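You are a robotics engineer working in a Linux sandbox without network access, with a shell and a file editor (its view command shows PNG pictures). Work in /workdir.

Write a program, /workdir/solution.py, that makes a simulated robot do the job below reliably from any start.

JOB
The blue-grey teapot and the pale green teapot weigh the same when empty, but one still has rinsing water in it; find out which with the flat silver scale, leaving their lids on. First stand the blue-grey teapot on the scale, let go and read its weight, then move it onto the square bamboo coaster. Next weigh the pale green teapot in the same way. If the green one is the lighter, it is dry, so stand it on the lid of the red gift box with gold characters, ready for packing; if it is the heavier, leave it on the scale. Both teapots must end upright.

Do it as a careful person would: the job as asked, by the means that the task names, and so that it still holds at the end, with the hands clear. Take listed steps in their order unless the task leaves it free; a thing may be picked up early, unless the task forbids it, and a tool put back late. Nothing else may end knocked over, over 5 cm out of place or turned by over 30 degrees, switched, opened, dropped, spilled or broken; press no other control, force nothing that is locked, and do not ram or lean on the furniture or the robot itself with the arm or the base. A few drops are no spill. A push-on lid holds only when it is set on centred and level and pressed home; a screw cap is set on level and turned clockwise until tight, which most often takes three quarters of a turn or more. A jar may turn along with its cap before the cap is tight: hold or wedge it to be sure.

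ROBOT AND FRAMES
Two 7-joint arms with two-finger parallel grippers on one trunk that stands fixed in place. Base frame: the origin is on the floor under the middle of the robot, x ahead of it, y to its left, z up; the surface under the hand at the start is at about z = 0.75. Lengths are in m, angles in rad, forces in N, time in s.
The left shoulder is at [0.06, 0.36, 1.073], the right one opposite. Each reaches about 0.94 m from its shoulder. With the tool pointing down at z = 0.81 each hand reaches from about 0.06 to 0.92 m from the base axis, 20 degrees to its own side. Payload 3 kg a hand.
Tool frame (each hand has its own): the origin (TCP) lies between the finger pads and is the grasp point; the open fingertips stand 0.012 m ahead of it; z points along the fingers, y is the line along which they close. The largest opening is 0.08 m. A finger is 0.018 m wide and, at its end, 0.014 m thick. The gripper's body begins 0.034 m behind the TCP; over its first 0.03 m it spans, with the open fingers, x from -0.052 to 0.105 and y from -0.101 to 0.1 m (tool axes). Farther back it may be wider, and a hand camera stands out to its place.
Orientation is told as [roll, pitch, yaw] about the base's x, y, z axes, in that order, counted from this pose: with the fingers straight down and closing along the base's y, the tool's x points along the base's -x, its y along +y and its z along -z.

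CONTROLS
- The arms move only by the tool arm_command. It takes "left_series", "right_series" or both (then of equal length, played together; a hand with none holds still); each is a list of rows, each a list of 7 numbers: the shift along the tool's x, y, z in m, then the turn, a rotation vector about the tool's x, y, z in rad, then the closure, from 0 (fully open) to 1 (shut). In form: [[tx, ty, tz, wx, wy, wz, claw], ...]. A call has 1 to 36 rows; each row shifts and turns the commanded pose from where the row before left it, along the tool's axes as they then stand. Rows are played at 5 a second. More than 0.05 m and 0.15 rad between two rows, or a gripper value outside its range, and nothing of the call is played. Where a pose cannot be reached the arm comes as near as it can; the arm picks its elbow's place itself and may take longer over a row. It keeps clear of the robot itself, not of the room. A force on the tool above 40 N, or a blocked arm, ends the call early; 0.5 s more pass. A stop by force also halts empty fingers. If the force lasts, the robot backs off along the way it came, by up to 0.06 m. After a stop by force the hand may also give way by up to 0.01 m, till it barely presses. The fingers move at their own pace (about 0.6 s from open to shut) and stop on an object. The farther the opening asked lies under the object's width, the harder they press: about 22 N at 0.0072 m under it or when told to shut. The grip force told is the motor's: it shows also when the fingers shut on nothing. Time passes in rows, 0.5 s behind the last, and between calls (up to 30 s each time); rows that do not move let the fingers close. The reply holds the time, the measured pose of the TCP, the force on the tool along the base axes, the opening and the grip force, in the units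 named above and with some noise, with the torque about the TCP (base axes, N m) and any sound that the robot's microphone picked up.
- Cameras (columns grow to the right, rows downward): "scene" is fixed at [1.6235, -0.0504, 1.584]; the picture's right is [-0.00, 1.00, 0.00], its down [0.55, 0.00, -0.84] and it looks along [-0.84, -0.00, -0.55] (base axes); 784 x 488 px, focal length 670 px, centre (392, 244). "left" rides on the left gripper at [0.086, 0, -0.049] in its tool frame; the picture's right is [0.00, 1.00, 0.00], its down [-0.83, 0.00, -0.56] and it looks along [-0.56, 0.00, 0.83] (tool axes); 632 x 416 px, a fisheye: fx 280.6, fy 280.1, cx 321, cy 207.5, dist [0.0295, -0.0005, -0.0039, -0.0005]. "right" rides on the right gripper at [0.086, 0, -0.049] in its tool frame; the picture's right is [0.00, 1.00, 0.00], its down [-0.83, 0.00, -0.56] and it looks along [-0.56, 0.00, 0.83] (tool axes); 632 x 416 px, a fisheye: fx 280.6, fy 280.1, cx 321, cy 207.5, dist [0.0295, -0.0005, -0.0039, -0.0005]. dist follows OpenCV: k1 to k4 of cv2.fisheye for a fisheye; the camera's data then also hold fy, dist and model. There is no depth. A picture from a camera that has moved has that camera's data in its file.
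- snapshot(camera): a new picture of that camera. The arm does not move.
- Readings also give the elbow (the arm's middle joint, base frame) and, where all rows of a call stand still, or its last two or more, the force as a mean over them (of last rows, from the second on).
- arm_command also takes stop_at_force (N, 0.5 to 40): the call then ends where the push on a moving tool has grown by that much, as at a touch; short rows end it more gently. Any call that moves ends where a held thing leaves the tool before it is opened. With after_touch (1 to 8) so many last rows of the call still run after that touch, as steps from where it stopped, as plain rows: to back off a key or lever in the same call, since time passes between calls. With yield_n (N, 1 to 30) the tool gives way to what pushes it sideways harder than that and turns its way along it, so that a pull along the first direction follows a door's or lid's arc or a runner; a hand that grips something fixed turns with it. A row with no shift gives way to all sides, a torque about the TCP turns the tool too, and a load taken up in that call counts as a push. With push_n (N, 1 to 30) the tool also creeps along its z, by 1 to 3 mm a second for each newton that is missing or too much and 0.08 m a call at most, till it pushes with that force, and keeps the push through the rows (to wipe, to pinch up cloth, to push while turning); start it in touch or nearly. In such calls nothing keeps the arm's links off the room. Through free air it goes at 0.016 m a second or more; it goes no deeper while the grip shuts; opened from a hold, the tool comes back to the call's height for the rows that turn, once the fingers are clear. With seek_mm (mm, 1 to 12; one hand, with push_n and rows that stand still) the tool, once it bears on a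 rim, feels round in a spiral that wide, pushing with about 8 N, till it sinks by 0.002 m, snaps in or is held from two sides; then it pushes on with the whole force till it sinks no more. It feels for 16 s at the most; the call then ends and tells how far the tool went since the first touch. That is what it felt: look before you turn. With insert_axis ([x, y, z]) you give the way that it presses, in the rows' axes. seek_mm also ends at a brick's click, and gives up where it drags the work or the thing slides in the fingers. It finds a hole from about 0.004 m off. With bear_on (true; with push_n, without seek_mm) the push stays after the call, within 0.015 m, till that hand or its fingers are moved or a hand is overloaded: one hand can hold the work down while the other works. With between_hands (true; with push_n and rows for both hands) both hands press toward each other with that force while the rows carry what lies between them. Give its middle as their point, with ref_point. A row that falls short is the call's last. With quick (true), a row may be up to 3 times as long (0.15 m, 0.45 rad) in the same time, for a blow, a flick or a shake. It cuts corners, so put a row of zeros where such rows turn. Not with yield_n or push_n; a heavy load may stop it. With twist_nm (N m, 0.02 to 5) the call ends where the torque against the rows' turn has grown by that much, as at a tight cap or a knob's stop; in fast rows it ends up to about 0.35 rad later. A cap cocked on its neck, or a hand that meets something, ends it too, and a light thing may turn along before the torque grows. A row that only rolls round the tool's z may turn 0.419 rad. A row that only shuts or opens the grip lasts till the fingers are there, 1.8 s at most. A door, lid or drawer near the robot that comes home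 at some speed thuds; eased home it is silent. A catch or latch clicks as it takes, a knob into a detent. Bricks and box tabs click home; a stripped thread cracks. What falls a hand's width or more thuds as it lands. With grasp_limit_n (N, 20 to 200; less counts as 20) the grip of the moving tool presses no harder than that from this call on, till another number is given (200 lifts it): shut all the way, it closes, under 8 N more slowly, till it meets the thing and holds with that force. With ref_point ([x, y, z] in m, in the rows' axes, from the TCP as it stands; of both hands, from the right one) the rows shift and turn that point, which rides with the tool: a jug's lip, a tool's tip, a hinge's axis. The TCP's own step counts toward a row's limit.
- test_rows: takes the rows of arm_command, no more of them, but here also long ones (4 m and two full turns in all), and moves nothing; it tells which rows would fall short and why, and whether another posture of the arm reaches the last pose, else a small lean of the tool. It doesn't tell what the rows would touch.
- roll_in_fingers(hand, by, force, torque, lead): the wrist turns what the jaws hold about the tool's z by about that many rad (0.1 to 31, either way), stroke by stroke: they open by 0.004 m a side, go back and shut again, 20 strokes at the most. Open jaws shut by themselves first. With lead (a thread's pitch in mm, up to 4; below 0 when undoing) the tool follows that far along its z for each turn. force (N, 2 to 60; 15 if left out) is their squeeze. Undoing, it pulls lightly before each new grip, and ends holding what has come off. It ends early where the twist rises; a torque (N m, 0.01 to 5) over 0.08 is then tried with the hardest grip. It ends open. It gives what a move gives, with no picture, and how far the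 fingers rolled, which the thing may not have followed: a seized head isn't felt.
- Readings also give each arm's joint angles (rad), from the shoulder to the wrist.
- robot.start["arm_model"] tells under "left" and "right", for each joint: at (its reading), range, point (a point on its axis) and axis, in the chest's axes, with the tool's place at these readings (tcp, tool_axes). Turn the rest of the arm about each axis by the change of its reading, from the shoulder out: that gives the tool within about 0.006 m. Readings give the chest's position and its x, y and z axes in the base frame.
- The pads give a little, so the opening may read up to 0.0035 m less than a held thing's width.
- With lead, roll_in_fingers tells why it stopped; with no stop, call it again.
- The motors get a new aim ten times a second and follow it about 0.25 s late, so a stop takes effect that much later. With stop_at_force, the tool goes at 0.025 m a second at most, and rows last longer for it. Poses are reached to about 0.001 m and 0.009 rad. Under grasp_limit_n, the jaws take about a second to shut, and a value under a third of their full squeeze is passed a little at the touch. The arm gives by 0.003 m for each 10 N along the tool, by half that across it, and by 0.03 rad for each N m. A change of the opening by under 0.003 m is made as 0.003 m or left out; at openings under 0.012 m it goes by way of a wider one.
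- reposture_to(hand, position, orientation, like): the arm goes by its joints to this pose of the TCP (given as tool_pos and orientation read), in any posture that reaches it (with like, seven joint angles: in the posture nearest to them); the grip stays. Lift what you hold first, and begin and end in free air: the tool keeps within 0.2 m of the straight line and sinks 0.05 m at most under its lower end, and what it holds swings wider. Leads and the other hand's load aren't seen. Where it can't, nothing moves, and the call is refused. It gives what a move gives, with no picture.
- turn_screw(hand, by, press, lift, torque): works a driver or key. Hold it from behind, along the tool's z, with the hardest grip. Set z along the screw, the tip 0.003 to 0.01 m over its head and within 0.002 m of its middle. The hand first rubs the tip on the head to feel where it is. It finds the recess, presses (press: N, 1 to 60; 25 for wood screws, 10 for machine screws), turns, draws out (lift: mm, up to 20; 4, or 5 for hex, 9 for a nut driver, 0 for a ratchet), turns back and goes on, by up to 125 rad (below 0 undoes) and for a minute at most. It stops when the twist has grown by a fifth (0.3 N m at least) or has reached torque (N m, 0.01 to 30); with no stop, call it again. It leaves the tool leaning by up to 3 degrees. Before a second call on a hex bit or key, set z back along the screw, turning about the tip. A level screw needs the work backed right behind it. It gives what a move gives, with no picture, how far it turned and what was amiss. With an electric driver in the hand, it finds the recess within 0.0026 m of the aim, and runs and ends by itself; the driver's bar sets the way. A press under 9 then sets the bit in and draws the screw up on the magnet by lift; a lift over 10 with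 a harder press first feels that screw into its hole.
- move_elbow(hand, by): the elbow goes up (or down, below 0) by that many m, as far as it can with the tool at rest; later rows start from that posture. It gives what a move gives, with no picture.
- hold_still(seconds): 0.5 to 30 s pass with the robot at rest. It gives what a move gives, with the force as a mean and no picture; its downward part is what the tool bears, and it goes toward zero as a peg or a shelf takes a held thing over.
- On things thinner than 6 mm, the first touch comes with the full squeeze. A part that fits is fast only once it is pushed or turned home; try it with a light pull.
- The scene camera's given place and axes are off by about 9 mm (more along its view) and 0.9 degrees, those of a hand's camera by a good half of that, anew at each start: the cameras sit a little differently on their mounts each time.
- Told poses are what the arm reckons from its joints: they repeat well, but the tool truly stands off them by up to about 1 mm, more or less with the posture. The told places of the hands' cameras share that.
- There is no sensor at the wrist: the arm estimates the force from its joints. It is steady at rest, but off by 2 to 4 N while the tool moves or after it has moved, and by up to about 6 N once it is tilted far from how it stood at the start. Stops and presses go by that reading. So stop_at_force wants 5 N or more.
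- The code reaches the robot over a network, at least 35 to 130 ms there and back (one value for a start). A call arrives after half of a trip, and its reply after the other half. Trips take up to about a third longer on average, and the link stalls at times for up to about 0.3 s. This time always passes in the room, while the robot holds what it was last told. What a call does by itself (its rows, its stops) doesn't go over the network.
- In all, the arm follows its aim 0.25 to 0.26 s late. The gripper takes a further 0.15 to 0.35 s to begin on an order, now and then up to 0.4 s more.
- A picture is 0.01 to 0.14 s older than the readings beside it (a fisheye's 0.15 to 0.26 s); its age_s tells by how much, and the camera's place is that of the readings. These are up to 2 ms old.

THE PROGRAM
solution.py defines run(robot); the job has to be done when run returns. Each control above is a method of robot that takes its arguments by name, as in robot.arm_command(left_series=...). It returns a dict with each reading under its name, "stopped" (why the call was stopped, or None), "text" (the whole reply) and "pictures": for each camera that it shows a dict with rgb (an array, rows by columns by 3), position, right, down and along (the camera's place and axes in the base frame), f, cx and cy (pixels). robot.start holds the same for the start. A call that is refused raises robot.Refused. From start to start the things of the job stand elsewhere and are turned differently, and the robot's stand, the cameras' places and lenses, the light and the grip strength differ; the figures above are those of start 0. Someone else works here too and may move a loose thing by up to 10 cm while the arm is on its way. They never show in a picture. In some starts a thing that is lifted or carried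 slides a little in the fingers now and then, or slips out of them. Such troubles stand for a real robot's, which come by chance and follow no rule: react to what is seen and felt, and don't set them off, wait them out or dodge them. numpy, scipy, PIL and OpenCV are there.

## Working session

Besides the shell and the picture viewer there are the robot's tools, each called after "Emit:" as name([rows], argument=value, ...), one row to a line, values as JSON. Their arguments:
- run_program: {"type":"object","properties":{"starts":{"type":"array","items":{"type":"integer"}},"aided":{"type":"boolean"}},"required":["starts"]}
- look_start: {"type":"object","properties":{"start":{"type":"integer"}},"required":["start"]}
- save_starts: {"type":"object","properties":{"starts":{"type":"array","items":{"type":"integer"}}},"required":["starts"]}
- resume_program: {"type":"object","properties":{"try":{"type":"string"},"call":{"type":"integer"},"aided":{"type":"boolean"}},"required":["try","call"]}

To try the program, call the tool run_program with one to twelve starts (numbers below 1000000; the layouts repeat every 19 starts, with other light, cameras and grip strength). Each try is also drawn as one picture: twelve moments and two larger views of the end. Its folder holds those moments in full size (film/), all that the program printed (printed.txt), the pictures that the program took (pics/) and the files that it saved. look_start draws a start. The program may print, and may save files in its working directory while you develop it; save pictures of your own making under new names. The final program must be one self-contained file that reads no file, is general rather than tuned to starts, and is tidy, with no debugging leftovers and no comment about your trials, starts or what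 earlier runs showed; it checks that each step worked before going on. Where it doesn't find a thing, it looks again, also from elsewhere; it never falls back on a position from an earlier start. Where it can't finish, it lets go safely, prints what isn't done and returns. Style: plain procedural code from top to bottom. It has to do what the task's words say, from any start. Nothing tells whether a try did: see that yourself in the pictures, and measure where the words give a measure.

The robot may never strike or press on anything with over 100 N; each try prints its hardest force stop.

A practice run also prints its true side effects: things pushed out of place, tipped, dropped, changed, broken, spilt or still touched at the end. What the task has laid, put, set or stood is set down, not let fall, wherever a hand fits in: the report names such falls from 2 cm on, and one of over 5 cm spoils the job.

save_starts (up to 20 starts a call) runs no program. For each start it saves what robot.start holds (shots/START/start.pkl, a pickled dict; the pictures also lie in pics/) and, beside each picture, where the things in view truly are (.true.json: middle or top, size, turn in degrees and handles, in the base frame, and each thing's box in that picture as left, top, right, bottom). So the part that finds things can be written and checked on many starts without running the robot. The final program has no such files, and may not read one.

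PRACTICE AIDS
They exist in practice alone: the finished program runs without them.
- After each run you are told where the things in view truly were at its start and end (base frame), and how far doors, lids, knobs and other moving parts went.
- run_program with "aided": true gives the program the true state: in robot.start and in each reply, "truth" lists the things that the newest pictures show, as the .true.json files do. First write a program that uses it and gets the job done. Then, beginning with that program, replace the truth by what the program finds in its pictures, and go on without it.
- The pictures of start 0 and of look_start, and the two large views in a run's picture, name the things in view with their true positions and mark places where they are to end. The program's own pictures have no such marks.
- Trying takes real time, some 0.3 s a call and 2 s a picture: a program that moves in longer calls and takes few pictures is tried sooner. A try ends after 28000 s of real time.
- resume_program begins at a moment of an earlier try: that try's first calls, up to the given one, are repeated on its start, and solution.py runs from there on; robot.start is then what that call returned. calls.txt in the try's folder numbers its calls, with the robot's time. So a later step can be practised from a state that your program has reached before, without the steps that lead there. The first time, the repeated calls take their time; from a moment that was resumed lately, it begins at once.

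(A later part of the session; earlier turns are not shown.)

```bash
cd /workdir && cat p1_see.py
```

```text
"""Weigh the blue-grey and the pale green teapot, and put each where it belongs.

The teapots are carried by the top of their handles. Everything is found with
the hand cameras, whose mounts are first calibrated on the finger pads.
"""
import cv2
import numpy as np
from scipy.optimize import least_squares
from scipy.spatial.transform import Rotation

# The robot. Lengths are in m, angles in rad.
SIDE = {'left': 1, 'right': -1}
SHOULDER = np.array([0.06, 0.36, 1.073])
CAMERA_PLACE = np.array([0.086, 0.0, -0.049])
CAMERA_AXES = Rotation.from_euler('YZ', [-0.597, np.pi / 2]).as_matrix()    # right, down, along
PAD_OUTLINE = np.array([[0.0093, 0.043, 0.008], [0.0093, 0.0483, 0.008], [0.0093, 0.0483, -0.0062],
                        [-0.0093, 0.0483, -0.0062], [-0.0093, 0.043, -0.0062]])
WIDE_OPEN, AJAR, SHUT = 0.08, 0.028, 0.0
REACH_MARGIN = 0.008
SURVEYS = (((0.36, 0.53, 0.7), 0.2), ((0.3, 0.47, 0.64), 0.06), ((0.42, 0.58, 0.7), 0.36))

# Points on the underside of a hand and its teapot, from the tool: towards the camera, across and up.
UNDERSIDE = np.array([(-0.05 + 0.048 * np.cos(a), 0.048 * np.sin(a), -0.05) for a in np.arange(12) * np.pi / 6]
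                     + [(0.02, y, -0.03) for y in (-0.02, 0, 0.02)]
                     + [(x, y, 0.026) for x in (-0.03, 0.03) for y in np.linspace(-0.105, 0.105, 7)]
                     + [(x, y, 0.04) for x in (0.07, 0.115) for y in (-0.025, 0.025)])

# The table and the things on it. A colour is (red over blue, green over the
# other two) on a log scale, counted from the colour of the table top.
TABLE = 0.75
TABLE_MIDDLE = np.array([0.6, 0.0])
TABLE_SPAN = np.array([0.44, 0.6])
TALLEST = 0.115
MAP_CELL = 0.005
SEAM_RADIUS = 0.0239
BODY_RADIUS = 0.0425
POT_HEIGHT = 0.076
HANDLE_ARC = np.array([(0.049, 0.049), (0.053, 0.048), (0.057, 0.046), (0.06, 0.043), (0.062, 0.04), (0.063, 0.036)])
POTS = {
    'blue-grey teapot': {'colour': (-0.27, -0.03), 'seam': 0.056, 'grip': (0.0495, 0.050)},
    'pale green teapot': {'colour': (-0.29, 0.04), 'seam': 0.058, 'grip': (0.0515, 0.052)},
}
PLACES = {
    'scale': {'size': (0.22, 0.17), 'height': 0.018, 'colour': (-0.2, -0.02), 'spread': (0.13, 0.05),
              'least_score': 0.6, 'leeway': 0.028},
    'coaster': {'size': (0.075, 0.075), 'height': 0.007, 'colour': (0.5, 0.08), 'spread': (0.26, 0.1),
                'least_score': 0.35, 'leeway': 0.004},
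    'gift box': {'size': (0.15, 0.2), 'height': 0.1, 'colour': (0.85, -0.45), 'spread': (0.6, 0.3),
                 'least_score': 0.35, 'leeway': 0.02},
}
PAN_AT = 0.018          # along the scale's turn, from its middle
DISPLAY_AT = -0.084
DISPLAY_SIZE = (0.023, 0.058)
DISPLAY_COLOUR = (-0.2, 0.05)
DIGIT_PITCH = 0.0113
DIGITS = [
    '   +###+     +##+     +####+    +####+       +##+  +#######    +###+   ########+  +####+    +####+  ',
    '  ######+   +####    +######+  +######+     +###+  ########   ######+  ########+ +#######  +######+ ',
    ' +##  ###  +#####    ###  ###  ##+  ###     ####+  ###       +##+ ###       +##  ###  +##+ ###  ### ',
    ' ##+  +##  ++ ###    ##+  +##  ++   +##    +#+##+  ##+       ##+            ##+  ##+  +##++##+  +##+',
    ' ##+   ##+    ###         +##       ###   +## ##+  ##+++++   ##+ ++        +##   ###  +## +##+   ##+',
    ' ##+   ##+    ###        +###    ++###+   ##  ##+  #######+ +##+####+      ##+    ######+  ##+  +##+',
    ' ##+   ##+    ###       +###     +###+   +#+  ##+  ###++###++###++###     ###     ######+  ###++###+',
    ' ##+   ##+    ###      +###       ++### +##   ##+        ##++##+  +##+    ##+    ###  +##+  #######+',
    ' ##+   ##+    ###     +##+          +##+#########+       ### ##+   ##+   +##    +##+   ##+   ++  ##+',
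    ' ##+  +##     ###    +##+     +##   +##+########## ++    ##+ ##+   ##+   ##+    +##+   ##+  +   +## ',
    ' +##+ ###     ###    ###+++++ +##+  ###+     +##+  ###  ###+ +##+ +##    ##+     ###  +##+ ### +### ',
    '  ######+  #########+########+ ########       ##+  +######+   ######+   +##+     +#######  +######  ',
    '   +##+    +#######++########+  +####+        ##    +####+     +###+    +##       ++###+    +###+   ',
]

# What the program has learnt so far in this run.
MOUNT = {}      # hand -> shift and turn of its camera, in the camera's axes
WOOD = {}       # hand -> colour and brightness of the table top in its camera
FOUND = {}      # name -> (middle of a teapot's foot or of a place's top, turn)
ORDERED = {}    # hand -> the tool's frame that was last asked for
OPENING = {}    # hand -> the opening that was last asked for
NOW = {}        # the robot, its newest readings and the map of bare table


# ---------------------------------------------------------------- geometry

def heading(turn):
    """Level unit vectors that point along the given turns."""
    turn = np.asarray(turn, float)
    return np.stack([np.cos(turn), np.sin(turn), 0 * turn], -1)


def wrap(angle):
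    return (angle + np.pi) % (2 * np.pi) - np.pi


def grid(middle, span, cell):
    """Points on the table top, up to span from the middle."""
    x, y = (m + cell * np.arange(-round(s / cell), round(s / cell) + 1)
            for m, s in zip(middle, np.broadcast_to(span, 2)))
    return np.stack(np.broadcast_arrays(x[:, None], y[None], TABLE), -1)


def beyond_edge(points, middle, turn, size):
    """How far points lie outside a level rectangle; below 0 inside it."""
    offset = points[..., :2] - middle[:2]
    return np.maximum(abs(offset @ heading(turn)[:2]) - size[0] / 2,
                      abs(offset @ heading(turn + np.pi / 2)[:2]) - size[1] / 2)


def floor_at(points):
    """Height of the surface that a teapot would stand on at these points."""
    floor = np.full(points.shape[:-1], TABLE)
    for place in PLACES.keys() & FOUND.keys():
        floor[beyond_edge(points, *FOUND[place], PLACES[place]['size']) < 0] = FOUND[place][0][2]
    return floor


def peak(scores):
    return np.unravel_index(np.argmax(scores), scores.shape)


# ---------------------------------------------------------------- pictures

def tool_frame(hand, readings):
    axes = Rotation.from_euler('xyz', readings[hand + '_orientation']).as_matrix()
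    return np.array(readings[hand + '_tool_pos'], float), axes * [-1, 1, -1]


def make_view(hand, picture, readings):
    """A hand camera's picture with its log colours and the tool's frame."""
    red, green, blue = np.moveaxis(np.log(picture['rgb'].astype(np.float32) + 8), -1, 0)
    return dict(picture, hand=hand, tool=tool_frame(hand, readings), opening=readings[hand + '_gripper_width'],
                tone=np.dstack([red - blue, green - (red + blue) / 2, (red + green + blue) / 3]))


def tool_pixels(view, points, mount=None):
    """Where points that are given in the tool's frame lie in the fisheye picture."""
    mount = MOUNT[view['hand']] if mount is None else mount
    local = (points - CAMERA_PLACE - mount[:3]) @ (CAMERA_AXES @ Rotation.from_rotvec(mount[3:]).as_matrix())
    radius = np.hypot(local[..., 0], local[..., 1]) + 1e-9
    angle = np.minimum(np.arctan2(radius, local[..., 2]), 1.5)
    bent = angle * np.polyval([*view['dist'][::-1], 1], angle ** 2)
    return local[..., :2] * (bent / radius)[..., None] * [view['f'], view['fy']] + [view['cx'], view['cy']]


def pick(image, spots):
    """Values of an image at a table of pixel spots; NaN outside the image."""
    spots = spots.astype(np.float32)
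    return cv2.remap(image, spots[..., 0], spots[..., 1], cv2.INTER_LINEAR, borderValue=(np.nan,) * 4)


def sample(view, layer, points):
    """Values of one of a view's layers at a table of base-frame points."""
    place, axes = view['tool']
    return pick(view[layer], tool_pixels(view, (points - place) @ axes))


def calibrate_mount(views):
    """The shift and turn of a camera with which the open pads' outline fits its pictures."""
    view = views[0]
    light = cv2.GaussianBlur(np.exp(np.max([view['tone'][..., 2] for view in views], 0)), (0, 0), 0.7)
    edges = PAD_OUTLINE[:-1] + np.linspace(0.15, 0.85, 10)[:, None, None] * np.diff(PAD_OUTLINE, axis=0)
    pads = np.array([edges * [1, -1, 1], edges])
    mount = np.zeros(6)
    along = np.diff(tool_pixels(view, pads[:, [0, -1]], mount), axis=1)
    outward = along[..., ::-1] * [[[[-1, 1]]], [[[1, -1]]]] / np.linalg.norm(along, axis=-1, keepdims=True)

    def darkness(outlines, gap):
        outer, inner = (pick(light, (outlines + way * outward).reshape(len(outlines), -1, 2)) for way in (gap, -gap))
        return np.nan_to_num(np.tanh((outer - inner) / 50)).reshape(outlines.shape[:-1]).mean(2) @ [1, 2, 2, 1]

    def mount_for(outlines):
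        return least_squares(lambda m: np.r_[(tool_pixels(view, pads, m) - outlines).mean((1, 2)).ravel() / 0.3,
                                             m[:3] / 0.005, m[3:] / 0.008], mount, x_scale=0.005).x

    shifts = 0.0017 * (np.indices((31, 31, 31)).reshape(3, -1).T - 15)
    outlines = tool_pixels(view, pads + shifts[:, None, None, None], mount)
    mount = mount_for(outlines[np.argmax(darkness(outlines, 3.5).sum(1))])
    for reach, gap in ((8, 2), (1.5, 1.2)):
        outlines = tool_pixels(view, pads, mount) + grid((0, 0), reach, reach / 12)[..., :2].reshape(-1, 1, 1, 1, 2)
        mount = mount_for(outlines[np.argmax(darkness(outlines, gap), 0), [0, 1]])
    return mount


def wood_tone(views):
    """The commonest tone on the table top."""
    tones = np.concatenate([sample(view, 'tone', grid(TABLE_MIDDLE, (0.35, 0.35), 0.005)).reshape(-1, 3)
                            for view in views])
    tones = tones[np.isfinite(tones[:, 0])]
    wood = np.median(tones, 0)
    for _ in range(3):
        wood = np.median(tones[(abs(tones[:, 0] - wood[0]) < 0.25) & (tones[:, 2] > wood[2] - 0.3)], 0)
    return wood


def clean_view(view):
    """Count a view's tones from the table's, and blank the gripper and the lens's rim."""
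    rows, columns = np.indices(view['tone'].shape[:2])
    hidden = (np.hypot(columns - view['cx'], rows - view['cy']) > 1.07 * view['f']).astype(np.uint8)
    half = view['opening'] / 2
    fingertip = [(x, half + y, z) for x in (-0.011, 0.011) for y in (-0.001, 0.014) for z in (-0.008, 0.01)]
    shank = [(x, half + y, z) for x in (-0.012, 0.012) for y, z in
             ((0.007, -0.005), (0.015, -0.005), (0.0, -0.034), (0.033, -0.034), (0.031, -0.022))]
    parts = [np.array(part) * [1, side, 1] for part in (fingertip, shank) for side in (-1, 1)]
    parts += [np.array([(x, y + dy, z) for x in (-0.02, 0.03) for dy in (0, 0.02) for z in (-0.032, -0.05)])
              for y in np.arange(-0.11, 0.1, 0.02)]
    for part in parts:
        cv2.fillConvexPoly(hidden, cv2.convexHull(tool_pixels(view, part).astype(np.int32)), 1)
    view['tone'] -= WOOD[view['hand']]
    view['tone'][hidden > 0] = np.nan
    return view


def likeness(tones, colour, spread):
    """From 0 to 1, how well tones match a colour."""
    return np.exp(-0.5 * (((tones[..., :2] - colour) / spread) ** 2).sum(-1)).astype(np.float32)


def blend(views, maps, points):
    """Mean of the views' maps where they saw anything; nearer cameras count for more."""
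    weights = np.array([np.isfinite(values) / ((points - view['position']) ** 2).sum(-1) ** 3
                        for view, values in zip(views, maps)])
    return ((np.nan_to_num(maps) * weights).sum(0) / (weights.sum(0) + 1e-9)).astype(np.float32)


def mean_over(values, shape):
    """Mean of a map over a shape that is centred on each of its cells in turn."""
    return cv2.filter2D(values, -1, (shape / shape.sum()).astype(np.float32), borderType=cv2.BORDER_CONSTANT)


def contrast(like, beyond):
    """How well a shape, given by the distance in cells beyond its edge, stands out on a map."""
    inside = (mean_over(like, beyond < 0) + mean_over(like, abs(beyond + 1.5) < 1.5)) / 2
    return inside - mean_over(like, abs(beyond - 2) < 1.5)


# ---------------------------------------------------------------- finding things

def find_place(views, name, middle, span):
    """The best rectangle of a place's size and colour: its top's middle, its turn and a score.

    The scale is also known by its display, which lies opposite to its turn.
    """
    place = PLACES[name]
    size = place['size']
    cell = max(size) / 40
    points = grid(middle, span + max(size), cell) + [0, 0, place['height']]
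    tones = [sample(view, 'tone', points) for view in views]
    like = blend(views, [likeness(tone, place['colour'], place['spread']) for tone in tones], points)
    green = blend(views, [likeness(tone, DISPLAY_COLOUR, (0.15, 0.03)) for tone in tones], points)
    stencil = grid((0, 0), 0.85 * max(size), cell)
    best = (None, None, -np.inf)
    for turn in np.arange(0, 2 * np.pi if name == 'scale' else np.pi, np.pi / 36):
        scores = contrast(like, beyond_edge(stencil, np.zeros(2), turn, size) / cell)
        if name == 'scale':
            display = beyond_edge(stencil, DISPLAY_AT * heading(turn), turn, DISPLAY_SIZE) / cell
            scores += 0.5 * contrast(green, display)
        if scores.max() > best[2]:
            best = (points[peak(scores)], turn, scores.max())
    return best


def glaze(view, name, points):
    """From 0 to 1, how much these points look like a teapot's glaze."""
    tones = sample(view, 'tone', points)
    return likeness(tones, POTS[name]['colour'], (0.13, 0.045)) * np.clip((tones[..., 2] + 1.2) / 0.4, 0, 1)


def likely_pots(views, name):
    """Foot and turn of the round things of a teapot's colour and size, the likeliest first."""
    cell = 0.0025
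    points = grid(TABLE_MIDDLE, TABLE_SPAN, cell) + [0, 0, 0.035]
    like = blend(views, [glaze(view, name, points) for view in views], points)
    radius = np.linalg.norm(grid((0, 0), 0.06, cell)[..., :2], axis=-1)
    scores = contrast(like, (radius - BODY_RADIUS) / cell)
    likely = []
    while len(likely) < 3 and scores.max() > 0.2:
        foot = points[peak(scores)] - [0, 0, 0.035]
        likely.append((foot, handle_turn(views, name, foot)[0]))
        scores[np.linalg.norm((points - foot)[..., :2], axis=-1) < 0.06] = 0
    return likely


def find_pot(view, name, middle, span):
    """The best teapot in a close view, by its lid's round seam: its foot's middle and a score."""
    cell = 0.0005
    points = grid(middle, span + BODY_RADIUS, cell)
    points[..., 2] = floor_at(points) + POTS[name]['seam']
    light = sample(view, 'tone', points)[..., 2]
    lines = cv2.morphologyEx(cv2.GaussianBlur(np.nan_to_num(light), (0, 0), 1), cv2.MORPH_BLACKHAT,
                             cv2.getStructuringElement(cv2.MORPH_ELLIPSE, (9, 9)))
    lines = np.minimum(lines, 0.15) / 0.15
    radius = np.linalg.norm(grid((0, 0), 0.035, cell)[..., :2], axis=-1)
    scores = mean_over(lines, abs(radius - SEAM_RADIUS) < 0.0007)
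    scores -= mean_over(lines, abs(abs(radius - SEAM_RADIUS) - 0.004) < 0.0015)
    scores *= mean_over(np.nan_to_num(glaze(view, name, points)), radius < 0.034)
    return points[peak(scores)] - [0, 0, POTS[name]['seam']], scores.max()


def handle_turn(views, name, foot, expected=None):
    """The direction in which a thin bar of glaze stands out from a teapot, and how clearly.

    The far side counts for less, since there the spout can look like a handle.
    """
    turns = np.radians(np.arange(360))
    out, across = heading(turns), heading(turns + np.pi / 2)[:, None]
    bar = foot + out[:, None] * HANDLE_ARC[:, :1] + HANDLE_ARC[:, 1:] * [0, 0, 1]
    maps = []
    for view in views:
        profile = np.array([sample(view, 'tone', bar + 0.001 * step * across).mean(1) for step in range(-8, 9)])
        middle, flanks = profile[5:-5].mean(0), [profile[:3].mean(0), profile[-3:].mean(0)]
        slopes = np.linalg.norm((profile[2:] - profile[:-2]) * [1, 2, 0.6], axis=-1)
        edges = np.minimum(slopes[2:6].max(0), slopes[-6:-2].max(0))
        edges += 0.7 * np.linalg.norm((middle - flanks) * [1, 2, 0.2], axis=-1).min(0)
        facing = out @ (view['position'] - foot) / np.linalg.norm(view['position'] - foot)
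        maps.append(edges * likeness(middle, POTS[name]['colour'], (0.15, 0.06)) * (1 + 0.7 * facing))
    scores = blend(views, maps, bar[:, 0])
    scores = np.mean([np.roll(scores, shift) for shift in range(-2, 3)], 0)
    if expected is not None:
        scores *= np.where(abs(wrap(turns - expected)) < 0.25, 1, 0.6)
    return turns[np.argmax(scores)], scores.max()


def map_bare_table(views):
    """For each cell of the table, whether two views show it within a wide patch of smooth wood."""
    points = grid(TABLE_MIDDLE, TABLE_SPAN, MAP_CELL)
    votes = np.zeros(points.shape[:2])
    for view in views:
        tone = cv2.GaussianBlur(view['tone'], (0, 0), 1.5)
        slope = np.hypot(*np.gradient(tone[..., 2]))
        wood = (likeness(tone, (0.03, 0.005), (0.22, 0.06)) > 0.5) & (tone[..., 2] > -0.9) & (slope < 0.03)
        wood = cv2.morphologyEx(wood.astype(np.uint8), cv2.MORPH_CLOSE, np.ones((3, 3)))
        view['wood'] = cv2.erode(wood, np.ones((3, 3))).astype(np.float32)
        bare = (sample(view, 'wood', points) > 0.5).astype(np.uint8)
        votes += cv2.morphologyEx(bare, cv2.MORPH_OPEN, cv2.getStructuringElement(cv2.MORPH_ELLIPSE, (13, 13)))
    return cv2.morphologyEx((votes >= 2).astype(np.uint8), cv2.MORPH_CLOSE, np.ones((3, 3)))


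def read_display(view):
    """The three-digit weight on the scale's display, or None if it is not clearly legible."""
    middle, turn = FOUND['scale']
    page = grid((0, 0), (0.02, 0.045), DIGIT_PITCH / 20)[..., :2]
    light = sample(view, 'tone', middle + DISPLAY_AT * heading(turn) - page @ heading([turn, turn + np.pi / 2]))[..., 2]
    light = cv2.GaussianBlur(np.exp(np.nan_to_num(light)), (0, 0), 0.7)
    ink = 1 - light / (cv2.morphologyEx(light, cv2.MORPH_CLOSE, np.ones((13, 13))) + 1e-6)
    font = np.array([[' +#'.index(mark) for mark in row] for row in DIGITS], np.float32)
    font = cv2.GaussianBlur(cv2.resize(font, None, fx=2, fy=2), (0, 0), 0.7)
    fits = np.array([cv2.dilate(cv2.matchTemplate(ink, glyph, cv2.TM_CCOEFF_NORMED), np.ones((3, 3)))
                     for glyph in np.hsplit(font, 10)])
    slots = np.array([fits[..., :-40], fits[..., 20:-20], fits[..., 40:]])
    row, column = peak(slots.max(1).sum(0))
    fits = slots[..., row, column]
    second, best = np.sort(fits)[:, -2:].T
    if best.min() > 0.78 and ((1 - second) / (1 - best)).min() > 1.4:
        return int(fits.argmax(1) @ [100, 10, 1])
    return None
```

```bash
cd /workdir && cat p2_move.py && cat build.py devtail.py
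```

```text
# ---------------------------------------------------------------- moving a hand
# A pose is (x, y, z, turn, tilt). The turn is the side on which the camera
# stands; a tilt above 0 makes the fingers point towards that side.

def other(hand):
    return 'left' if hand == 'right' else 'right'


def present_frame(hand):
    """The frame from which the next rows count: the measured one, unless the arm fell short."""
    place, axes = tool_frame(hand, NOW['readings'])
    if hand in ORDERED and np.linalg.norm(ORDERED[hand][0] - place) > 0.008:
        return ORDERED[hand]
    return place, axes


def present_pose(hand):
    place, axes = present_frame(hand)
    return np.r_[place, np.arctan2(axes[1, 0], axes[0, 0]), np.arcsin(axes[2, 0])]


def tool_axes(pose):
    return Rotation.from_euler('ZY', [pose[3], -pose[4]]).as_matrix() * [1, -1, -1]


def raised(pose, height):
    return pose + [0, 0, height, 0, 0]


def wrist_turn(hand, poses):
    """How far the arm's last joint stands from the middle of its range."""
    out = poses[..., :3] - SHOULDER * [1, SIDE[hand], 1]
    return wrap(poses[..., 3] - np.arctan2(out[..., 1], out[..., 0]) - np.pi + SIDE[hand] * np.pi / 4)


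def reachable(hand, poses):
    """Whether the arm reaches all of these poses without being fully stretched, folded or twisted."""
    poses = np.atleast_2d(poses)
    out = poses[:, :3] - SHOULDER * [1, SIDE[hand], 1]
    fingers = heading(poses[:, 3]) * np.sin(poses[:, 4:]) - np.cos(poses[:, 4:]) * [0, 0, 1]
    along = (out * fingers).sum(1)
    across = np.sqrt((out ** 2).sum(1) - along ** 2)
    return bool(np.all((np.hypot(along - 0.207, across - 0.088) < 0.7194 - REACH_MARGIN)
                       & (np.hypot(out[:, 0], out[:, 1]) > 0.28) & (abs(wrist_turn(hand, poses)) < 2.75)))


def route(hand, start, end, shares, pivot=0.0):
    """Poses on a way that is straight for the point lying pivot from the tool, opposite the camera."""
    ends = np.array([start, end], float)
    out = ends[:, :3] - SHOULDER * [1, SIDE[hand], 1]
    ends[1, 3] = ends[0, 3] + np.diff(wrist_turn(hand, ends) + np.arctan2(out[:, 1], out[:, 0]))[0]
    ends[:, :3] -= pivot * heading(ends[:, 3])
    poses = ends[0] + np.outer(shares, ends[1] - ends[0])
    poses[:, :3] += pivot * heading(poses[:, 3])
    return poses


def move(hand, end, speed=0.2, pivot=0.0, **guard):
    """Ease the tool to a pose; False if the move was stopped or fell short."""
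    start = present_pose(hand)
    steps = np.diff(route(hand, start, end, np.linspace(0, 1, 21), pivot), axis=0)
    seconds = max(np.linalg.norm(steps[:, :3], axis=1).max() / speed, np.linalg.norm(steps[0, 3:]) / 0.65) * 20
    calls = int(seconds * 5 // 31) + 1
    pace = np.convolve(np.ones(int(seconds * 5 / calls) + 1), np.ones(2 if guard else 4))
    place, axes = present_frame(hand)
    for call in range(calls):
        rows = []
        for pose in route(hand, start, end, (call + np.cumsum(pace) / pace.sum()) / calls, pivot):
            turn = Rotation.from_matrix(axes.T @ tool_axes(pose)).as_rotvec()
            rows.append([*((pose[:3] - place) @ axes).tolist(), *turn.tolist(), 1 - OPENING[hand] / WIDE_OPEN])
            place, axes = pose[:3], tool_axes(pose)
        NOW['readings'] = NOW['robot'].arm_command(**{hand + '_series': rows}, **guard)
        ORDERED[hand] = place, axes
        if NOW['readings']['stopped']:
            del ORDERED[hand]
            return False
    return np.linalg.norm(tool_frame(hand, NOW['readings'])[0] - place) < 0.008


def set_opening(hand, opening):
    if OPENING[hand] != opening:
        OPENING[hand] = opening
        NOW['readings'] = NOW['robot'].arm_command(**{hand + '_series': [[0] * 6 + [1 - opening / WIDE_OPEN]] * 4})


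def holding(hand):
    return OPENING[hand] == SHUT and NOW['readings'][hand + '_gripper_width'] > 0.004


def travel(hand, pose):
    """Take an empty hand to a pose, rising over everything on the table first."""
    start = present_pose(hand)
    safe = max([TABLE + TALLEST] + [FOUND[name][0][2] + POT_HEIGHT for name in POTS if name in FOUND]) + 0.025
    if start[2] < safe - 0.003:
        move(hand, raised(start, safe - start[2]), 0.08)
    set_opening(hand, WIDE_OPEN)
    if not move(hand, raised(pose, max(safe - pose[2], 0))):
        raise RuntimeError(f'the {hand} arm was held up on its way')


def park(hand):
    pose = np.array([0.38, 0.48 * SIDE[hand], 1.05, np.pi, 0])
    if np.linalg.norm(present_pose(hand)[:3] - pose[:3]) > 0.02:
        travel(hand, pose)


# ---------------------------------------------------------------- looking

def snapshot(hand):
    NOW['readings'] = NOW['robot'].hold_still(seconds=0.5)
    return make_view(hand, NOW['robot'].snapshot(camera=hand)['pictures'][hand], NOW['readings'])


def survey(ahead, aside):
    """Views of the whole table from both hands; the first ones also calibrate the cameras."""
    views = []
    for hand in SIDE:
        park(other(hand))
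        own = []
        for x in ahead:
            travel(hand, np.array([x, aside * SIDE[hand], 1.08, np.pi, 0.3]))
            own.append(snapshot(hand))
        if hand not in MOUNT:
            MOUNT[hand] = calibrate_mount(own)
            WOOD[hand] = wood_tone(own)
        views += [clean_view(view) for view in own]
    NOW['bare'] = map_bare_table(views)
    return views


def spot_place(views, place, middle, span):
    """Note where a place is, if these views show it."""
    top, turn, score = find_place(views, place, middle, span)
    if score > PLACES[place]['least_score']:
        FOUND[place] = top, turn
    return score > PLACES[place]['least_score']


def search_table(names):
    """Survey the table, from other viewpoints too if need be, until all these things are found."""
    missing = list(names)
    for ahead, aside in SURVEYS:
        views = survey(ahead, aside)
        for name in list(missing):
            if name in PLACES:
                found = spot_place(views, name, TABLE_MIDDLE, TABLE_SPAN)
            else:
                NOW[name] = found = likely_pots(views, name)
                FOUND.update({name: pot for pot in found[:1]})
            if found:
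                missing.remove(name)
        if not missing:
            return
    raise RuntimeError('I cannot find the ' + ' or the '.join(missing))


def look_at(hand, target, turn, distance=0.18, tilt=0.3):
    """A close view of a point, as nearly from the given side and with the given hand as can be."""
    options = []
    for arm in SIDE:
        for swing in np.arange(-6, 7) * np.pi / 6:
            for lean in np.arange(-0.3, 0.5, 0.15):
                pose = np.r_[target, turn + swing, lean]
                pose[:3] -= tool_axes(pose) @ (CAMERA_PLACE + distance * CAMERA_AXES[:, 2])
                if reachable(arm, pose):
                    options.append((abs(swing) + 0.8 * abs(lean - tilt) + 1.5 * (arm != hand), arm, pose))
    if not options:
        raise RuntimeError('something that I need is out of reach')
    _, hand, pose = min(options, key=lambda option: option[0])
    park(other(hand))
    travel(hand, pose)
    return clean_view(snapshot(hand))


def spot_pot(hand, name, guess, swing=0.0, distance=0.18):
    """Look for an upright, lidded teapot near a guess; note it and return the view, or None."""
    foot, turn = guess
    view = look_at(hand, foot + [0, 0, POTS[name]['seam']], turn + swing, distance)
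    seen, score = find_pot(view, name, foot, 0.13)
    if score < 0.24:
        return None
    expected = turn if np.linalg.norm(seen - foot) < 0.008 else None
    FOUND[name] = seen, handle_turn([view], name, seen, expected)[0]
    return view


def locate_pot(hand, name):
    """A close view of a teapot: where it should be, or else wherever a survey suggests."""
    view = spot_pot(hand, name, FOUND[name]) or spot_pot(hand, name, FOUND[name], 0.8, 0.24)
    if not view:
        search_table([name])
        for guess in NOW[name]:
            view = view or spot_pot(hand, name, guess)
    if not view:
        raise RuntimeError(f'I cannot find the {name} upright and with its lid on')
    return view


# ---------------------------------------------------------------- planning a carry

def tops_at(points, name):
    """How high things other than the named teapot may stand at these points."""
    cells = np.round((points[..., :2] - TABLE_MIDDLE + TABLE_SPAN) / MAP_CELL).astype(int)
    cells = np.clip(cells, 0, np.array(NOW['bare'].shape) - 1)
    known = NOW['bare'][cells[..., 0], cells[..., 1]] > 0
    tops = np.full(known.shape, TABLE)
    for thing, (middle, turn) in FOUND.items():
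        if thing in PLACES:
            near, top = beyond_edge(points, middle, turn, PLACES[thing]['size']) < 0.022, middle[2]
        else:
            near = np.linalg.norm((points - middle)[..., :2], axis=-1) < 0.075
            top = TABLE if thing == name else middle[2] + POT_HEIGHT
        known |= near
        tops[near] = np.maximum(tops[near], top)
    return np.where(known, tops, TABLE + TALLEST)


def grip_pose(name, foot, turn, tilt):
    """The pose in which the pads hold the top of a teapot's handle."""
    out, up = POTS[name]['grip']
    return np.r_[foot + out * heading(turn) + [0, 0, up], turn, tilt]


def overlap(name, poses):
    """How far the underside of the hand and its teapot dips below the tops of other things."""
    turns = poses[:, None, 3]
    points = (poses[:, None, :3] + UNDERSIDE[:, :1] * heading(turns)
              + UNDERSIDE[:, 1:2] * heading(turns + np.pi / 2) + UNDERSIDE[:, 2:] * [0, 0, 1])
    return tops_at(points, name) - points[..., 2]


def ways_to(hand, name, start, goal):
    """(cost, hand, start, height of the carry, end) for each handle direction at the goal."""
    for turn in np.arange(24) * np.pi / 12:
        end = grip_pose(name, goal, turn, start[4])
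        way = route(hand, start, end, np.linspace(0, 1, 30), POTS[name]['grip'][0])
        way[:, 2] = max(start[2], end[2] + 0.02)
        way[:, 2] += max(overlap(name, way).max(), 0) + 0.022
        if reachable(hand, np.vstack([way, end])):
            crowding = np.maximum(overlap(name, end[None]) + 0.008, 0).sum()
            strain = abs(way[-1, 3] - way[0, 3]) + 2 * max(abs(wrist_turn(hand, end)) - 2, 0)
            yield 10 * crowding + 5 * way[0, 2] + 3 * start[4] + 0.05 * strain, hand, start, way[0, 2], end


def goal_on(place):
    top, turn = FOUND[place]
    return top + PAN_AT * heading(turn) * (place == 'scale')


def ways_onto(hand, name, start, place):
    """Ways to the middle of a place or, at a cost, to a spot on it that is nearer to the arm."""
    goal = goal_on(place)
    nearer = (SHOULDER * [1, SIDE[hand], 1] - goal) * [1, 1, 0]
    for shift in np.linspace(0, PLACES[place]['leeway'], 3):
        for cost, *way in ways_to(hand, name, start, goal + shift * nearer / np.linalg.norm(nearer)):
            yield cost + 30 * shift, *way


def ways_to_relay(hand, name, start):
    """Ways to roomy spots of bare table at which the other hand can take a teapot over."""
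    points = grid(TABLE_MIDDLE, TABLE_SPAN, MAP_CELL)
    room = cv2.distanceTransform((tops_at(points, name) == TABLE).astype(np.uint8), cv2.DIST_L2, 5) * MAP_CELL
    reach = np.array([np.linalg.norm((points - SHOULDER * [1, side, 1])[..., :2], axis=-1) for side in (1, -1)])
    room[(reach.max(0) > 0.75) | (reach.min(0) < 0.35)] = 0
    scores = np.minimum(room, 0.09) - 0.03 * np.linalg.norm(points - start[:3], axis=-1)
    if room[peak(scores)] > 0.06:
        for way in ways_to(hand, name, start, points[peak(scores)]):
            if reachable(other(hand), way[-1] * [1, 1, 1, 1, 0]):
                yield way


def plan_carry(name, place):
    """The best way to the place, or to a relay spot if no arm reaches both; None if there is none."""
    starts = {}
    for hand in SIDE:
        for tilt in np.linspace(0.45, 0, 19):
            start = grip_pose(name, *FOUND[name], tilt)
            if reachable(hand, [start, raised(start, 0.13)]):
                starts[hand] = start
    ways = [(*way, place) for hand in starts for way in ways_onto(hand, name, starts[hand], place)]
    ways = ways or [(*way, None) for hand in starts for way in ways_to_relay(hand, name, starts[hand])]
    return min(ways, key=lambda way: way[0])[1:] if ways else None


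# ---------------------------------------------------------------- handling a teapot

def take_handle(hand, name, pose):
    """Check from just above that the teapot is still there, then close the pads on its handle."""
    travel(hand, raised(pose, 0.085))
    foot = FOUND[name][0]
    seen, score = find_pot(clean_view(snapshot(hand)), name, foot, 0.005)
    if score < 0.1 or np.linalg.norm(seen - foot) > 0.005:
        return False
    pose = pose + np.r_[(seen - foot) / 2, 0, 0]
    set_opening(hand, AJAR)
    move(hand, raised(pose, 0.045), 0.06)
    if not (move(hand, raised(pose, 0.012), 0.02, stop_at_force=7) and move(hand, pose, 0.008, stop_at_force=6)):
        if present_pose(hand)[2] > pose[2] + 0.009:
            return False
        move(hand, raised(present_pose(hand), 0.001), 0.008)
    set_opening(hand, SHUT)
    if 0.0075 < NOW['readings'][hand + '_gripper_width'] < 0.0125:
        return True
    set_opening(hand, AJAR)
    return False


def set_down(hand, expected):
    """Lower the held teapot until it stands, which is expected at this height of the tool; let go."""
    pose = present_pose(hand)
    if pose[2] > expected + 0.02:
        move(hand, raised(pose, expected + 0.018 - pose[2]), 0.04)
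    for _ in range(2):
        if holding(hand) and present_pose(hand)[2] > expected + 0.004:
            move(hand, raised(pose, TABLE + 0.035 - pose[2]), 0.01, stop_at_force=5)
    set_opening(hand, AJAR)


def carry(hand, name, level, end, place):
    """Lift the gripped teapot, carry it over its goal, check that the place is there and set it down."""
    out, up = POTS[name]['grip']
    start = present_pose(hand)
    higher = start[2] - FOUND[name][0][2] - up

    def go_over(pose, height):
        here = present_pose(hand)
        return ((here[2] > height - 0.003 or move(hand, raised(here, height - here[2]), 0.025)) and holding(hand)
                and move(hand, raised(pose, height - pose[2]), 0.1, out) and holding(hand))

    arrived = go_over(end, level + higher)
    for _ in range(3):
        if not (arrived and place):
            break
        goal = goal_on(place)
        if not spot_place([clean_view(snapshot(hand))], place, goal, 0.1):
            level = TABLE + TALLEST + up + 0.04
            arrived = False
        elif np.linalg.norm(goal_on(place) - goal) < 0.008:
            end[:2] += (goal_on(place) - goal)[:2] * (place == 'coaster')
            break
        else:
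            ways = list(ways_onto(hand, name, raised(present_pose(hand), -higher - 0.022), place))
            if ways:
                level, end = min(ways, key=lambda way: way[0])[-2:]
            arrived = bool(ways) and go_over(end, level + higher)
    if arrived and holding(hand):
        move(hand, raised(end, present_pose(hand)[2] - end[2]), 0.05)
        set_down(hand, end[2] + higher)
    elif holding(hand):
        go_over(start, level + higher)
        set_down(hand, start[2])
        FOUND.pop(place, None)
    else:
        print(f'The {name} slipped out of the fingers.')
        NOW['readings'] = NOW['robot'].hold_still(seconds=2)
    pose = present_pose(hand)
    foot = pose[:3] - out * heading(pose[3])
    FOUND[name] = np.r_[foot[:2], floor_at(foot[None])], pose[3]


def put_pot(name, place):
    """Move a teapot until it is seen standing on the place; return the hand that is near it."""
    hand = 'left' if FOUND[name][0][1] > 0 else 'right'
    for _ in range(10):
        view = locate_pot(hand, name)
        if place not in FOUND:
            search_table([place])
            continue
        hand = view['hand']
        if np.linalg.norm((FOUND[name][0] - goal_on(place))[:2]) < 0.06:
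            spot_place([view], place, goal_on(place), 0.1)
        if np.linalg.norm(FOUND[name][0] - goal_on(place)) < PLACES[place]['leeway'] + 0.009:
            return hand
        plan = plan_carry(name, place)
        if plan is None:
            raise RuntimeError(f'no hand can take the {name} to the {place}')
        hand, start, level, end, target = plan
        if hand == view['hand'] and take_handle(hand, name, start):
            carry(hand, name, level, end, target)
    raise RuntimeError(f'I could not get the {name} onto the {place}')


def weigh(name):
    """Stand a teapot on the scale and read the display until two views agree."""
    hand = put_pot(name, 'scale')
    weights = []
    for swing, tilt in ((0, 0.3), (0.3, 0.15), (-0.4, 0.3), (0.8, 0), (-0.8, 0.45), (0, -0.15)):
        middle, turn = FOUND['scale']
        view = look_at(hand, middle + DISPLAY_AT * heading(turn) + [0, 0, 0.04], turn + np.pi + swing, 0.17, tilt)
        spot_place([view], 'scale', middle, 0.1)
        weight = read_display(view)
        if weight and any(abs(weight - earlier) <= 1 for earlier in weights):
            print(f'The {name} weighs {weight} g.')
            return weight
        weights += [weight] if weight else []
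    raise RuntimeError(f'I cannot read the weight of the {name}')


def withdraw():
    """Set down whatever is held, and take both hands clear."""
    for hand in sorted(SIDE, key=lambda hand: present_pose(hand)[2]):
        if holding(hand):
            set_down(hand, TABLE + TALLEST + 0.06)
        park(hand)


def run(robot):
    for memory in (MOUNT, WOOD, FOUND, ORDERED, NOW):
        memory.clear()
    NOW.update(robot=robot, readings=robot.start)
    OPENING.update(left=WIDE_OPEN, right=WIDE_OPEN)
    blue, green = POTS
    to_do = [f'weigh the {blue}', 'move it onto the coaster', f'weigh the {green}', 'pack it if it is dry']
    try:
        search_table([*PLACES, *POTS])
        blue_weight = weigh(blue)
        to_do.pop(0)
        put_pot(blue, 'coaster')
        to_do.pop(0)
        green_weight = weigh(green)
        to_do.pop(0)
        if abs(green_weight - blue_weight) < 3:
            raise RuntimeError('the teapots weigh the same')
        if green_weight < blue_weight:
            put_pot(green, 'gift box')
            print(f'The {green} is dry and stands on the gift box.')
        else:
            print(f'The {green} holds the water and stays on the scale.')
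    except (RuntimeError, robot.Refused) as trouble:
        print(f'Stopped: {trouble}. Not done: {"; ".join(to_do)}.')
    try:
        withdraw()
    except (RuntimeError, robot.Refused) as trouble:
        print(f'The hands are not clear: {trouble}.')
import sys
s=open('p1_see.py').read()+open('p2_move.py').read()
open('full.py','w').write(s)
open('solution.py','w').write(s+(open('devtail.py').read() if 'dev' in sys.argv else ''))


# ================================================================ practice logging
import pickle, traceback, time as _time
_OUT = open('out.txt', 'w'); _LOG = []; _T = {}
np.set_printoptions(precision=4, suppress=True, linewidth=200)
def _p(*a): print(f"{NOW['readings']['clock']:6.1f}", *a, file=_OUT, flush=True)
def _short(x):
    if isinstance(x, dict): return 'view:' + x['hand'] if 'hand' in x else '{}'
    if isinstance(x, (list, tuple)): return '(' + ' '.join(_short(y) for y in x) + ')'
    if isinstance(x, (float, np.floating)): return f'{x:.3f}'
    return str(x)
def _wrap(name, enter=False):
    f = globals()[name]
    def g(*a, **k):
        if enter: _p('>', name, _short(a))
        r = f(*a, **k)
        _p('  ', name, '' if enter else _short(a), '->', _short(r)); return r
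    globals()[name] = g
for _n in ('calibrate_mount', 'find_place', 'likely_pots', 'find_pot', 'handle_turn', 'read_display', 'plan_carry'): _wrap(_n)
for _n in ('take_handle', 'carry', 'put_pot'): _wrap(_n, True)
_move, _open = move, set_opening
def move(hand, end, *a, **k):
    ok = _move(hand, end, *a, **k); r = NOW['readings']
    if not ok or OPENING[hand] == SHUT or k:
        _p('   move', hand, end[:3], 'at', r[hand + '_tool_pos'], 'w', r[hand + '_gripper_width'], 'F', r[hand + '_force'], str(r['stopped'])[:70] if not ok else '', r.get('sound', ''))
    if AIDED and OPENING[hand] == SHUT: snapshot(hand, 'held')
    return ok
def set_opening(hand, o):
    was = OPENING[hand]; _open(hand, o); r = NOW['readings']
    if was != o and SHUT in (o, was):
        _p('   opening', o, r[hand + '_gripper_width'], r[hand + '_grasp_force'], r[hand + '_tool_pos'])
        if AIDED: snapshot(hand, 'held')
def snapshot(hand, tag=None):
    import sys
    if not tag: NOW['readings'] = NOW['robot'].hold_still(seconds=0.5)
    r = NOW['robot'].snapshot(camera=hand); tag = tag or sys._getframe(1).f_code.co_name
    for t in r.get('truth', []):
        n = t['name']
        if n == 'teapot':
            n = 'blue' if t['size'][0] < 0.124 else 'green'
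            q, R = tool_frame(hand, NOW['readings']); a = np.radians(t['yaw'] + 180)
            if np.linalg.norm(q - t['centre']) < 0.2:
                _p('      true', n, (t['centre'] - heading(a) * (0.009 if n == 'blue' else 0.01))[:2], t['foot_top_z'][0], f'turn {wrap(a):.3f} tilt', t['tilt'], 'handle in tool', np.round((t['handles'][0] - q) @ R * 1000) if tag == 'held' else '')
        _T[n] = t
    _LOG.append(dict(cam=hand, tag=tag, pic=r['pictures'][hand], T=dict(_T), FOUND=dict(FOUND), r={k: v for k, v in NOW['readings'].items() if k not in ('pictures', 'truth', 'text')}))
    return make_view(hand, r['pictures'][hand], NOW['readings'])
_run = run
def run(robot):
    global AIDED
    AIDED = 'truth' in robot.start
    try: _run(robot)
    finally: pickle.dump(_LOG, open('log.pkl', 'wb')); _p('cpu', _time.process_time())
```

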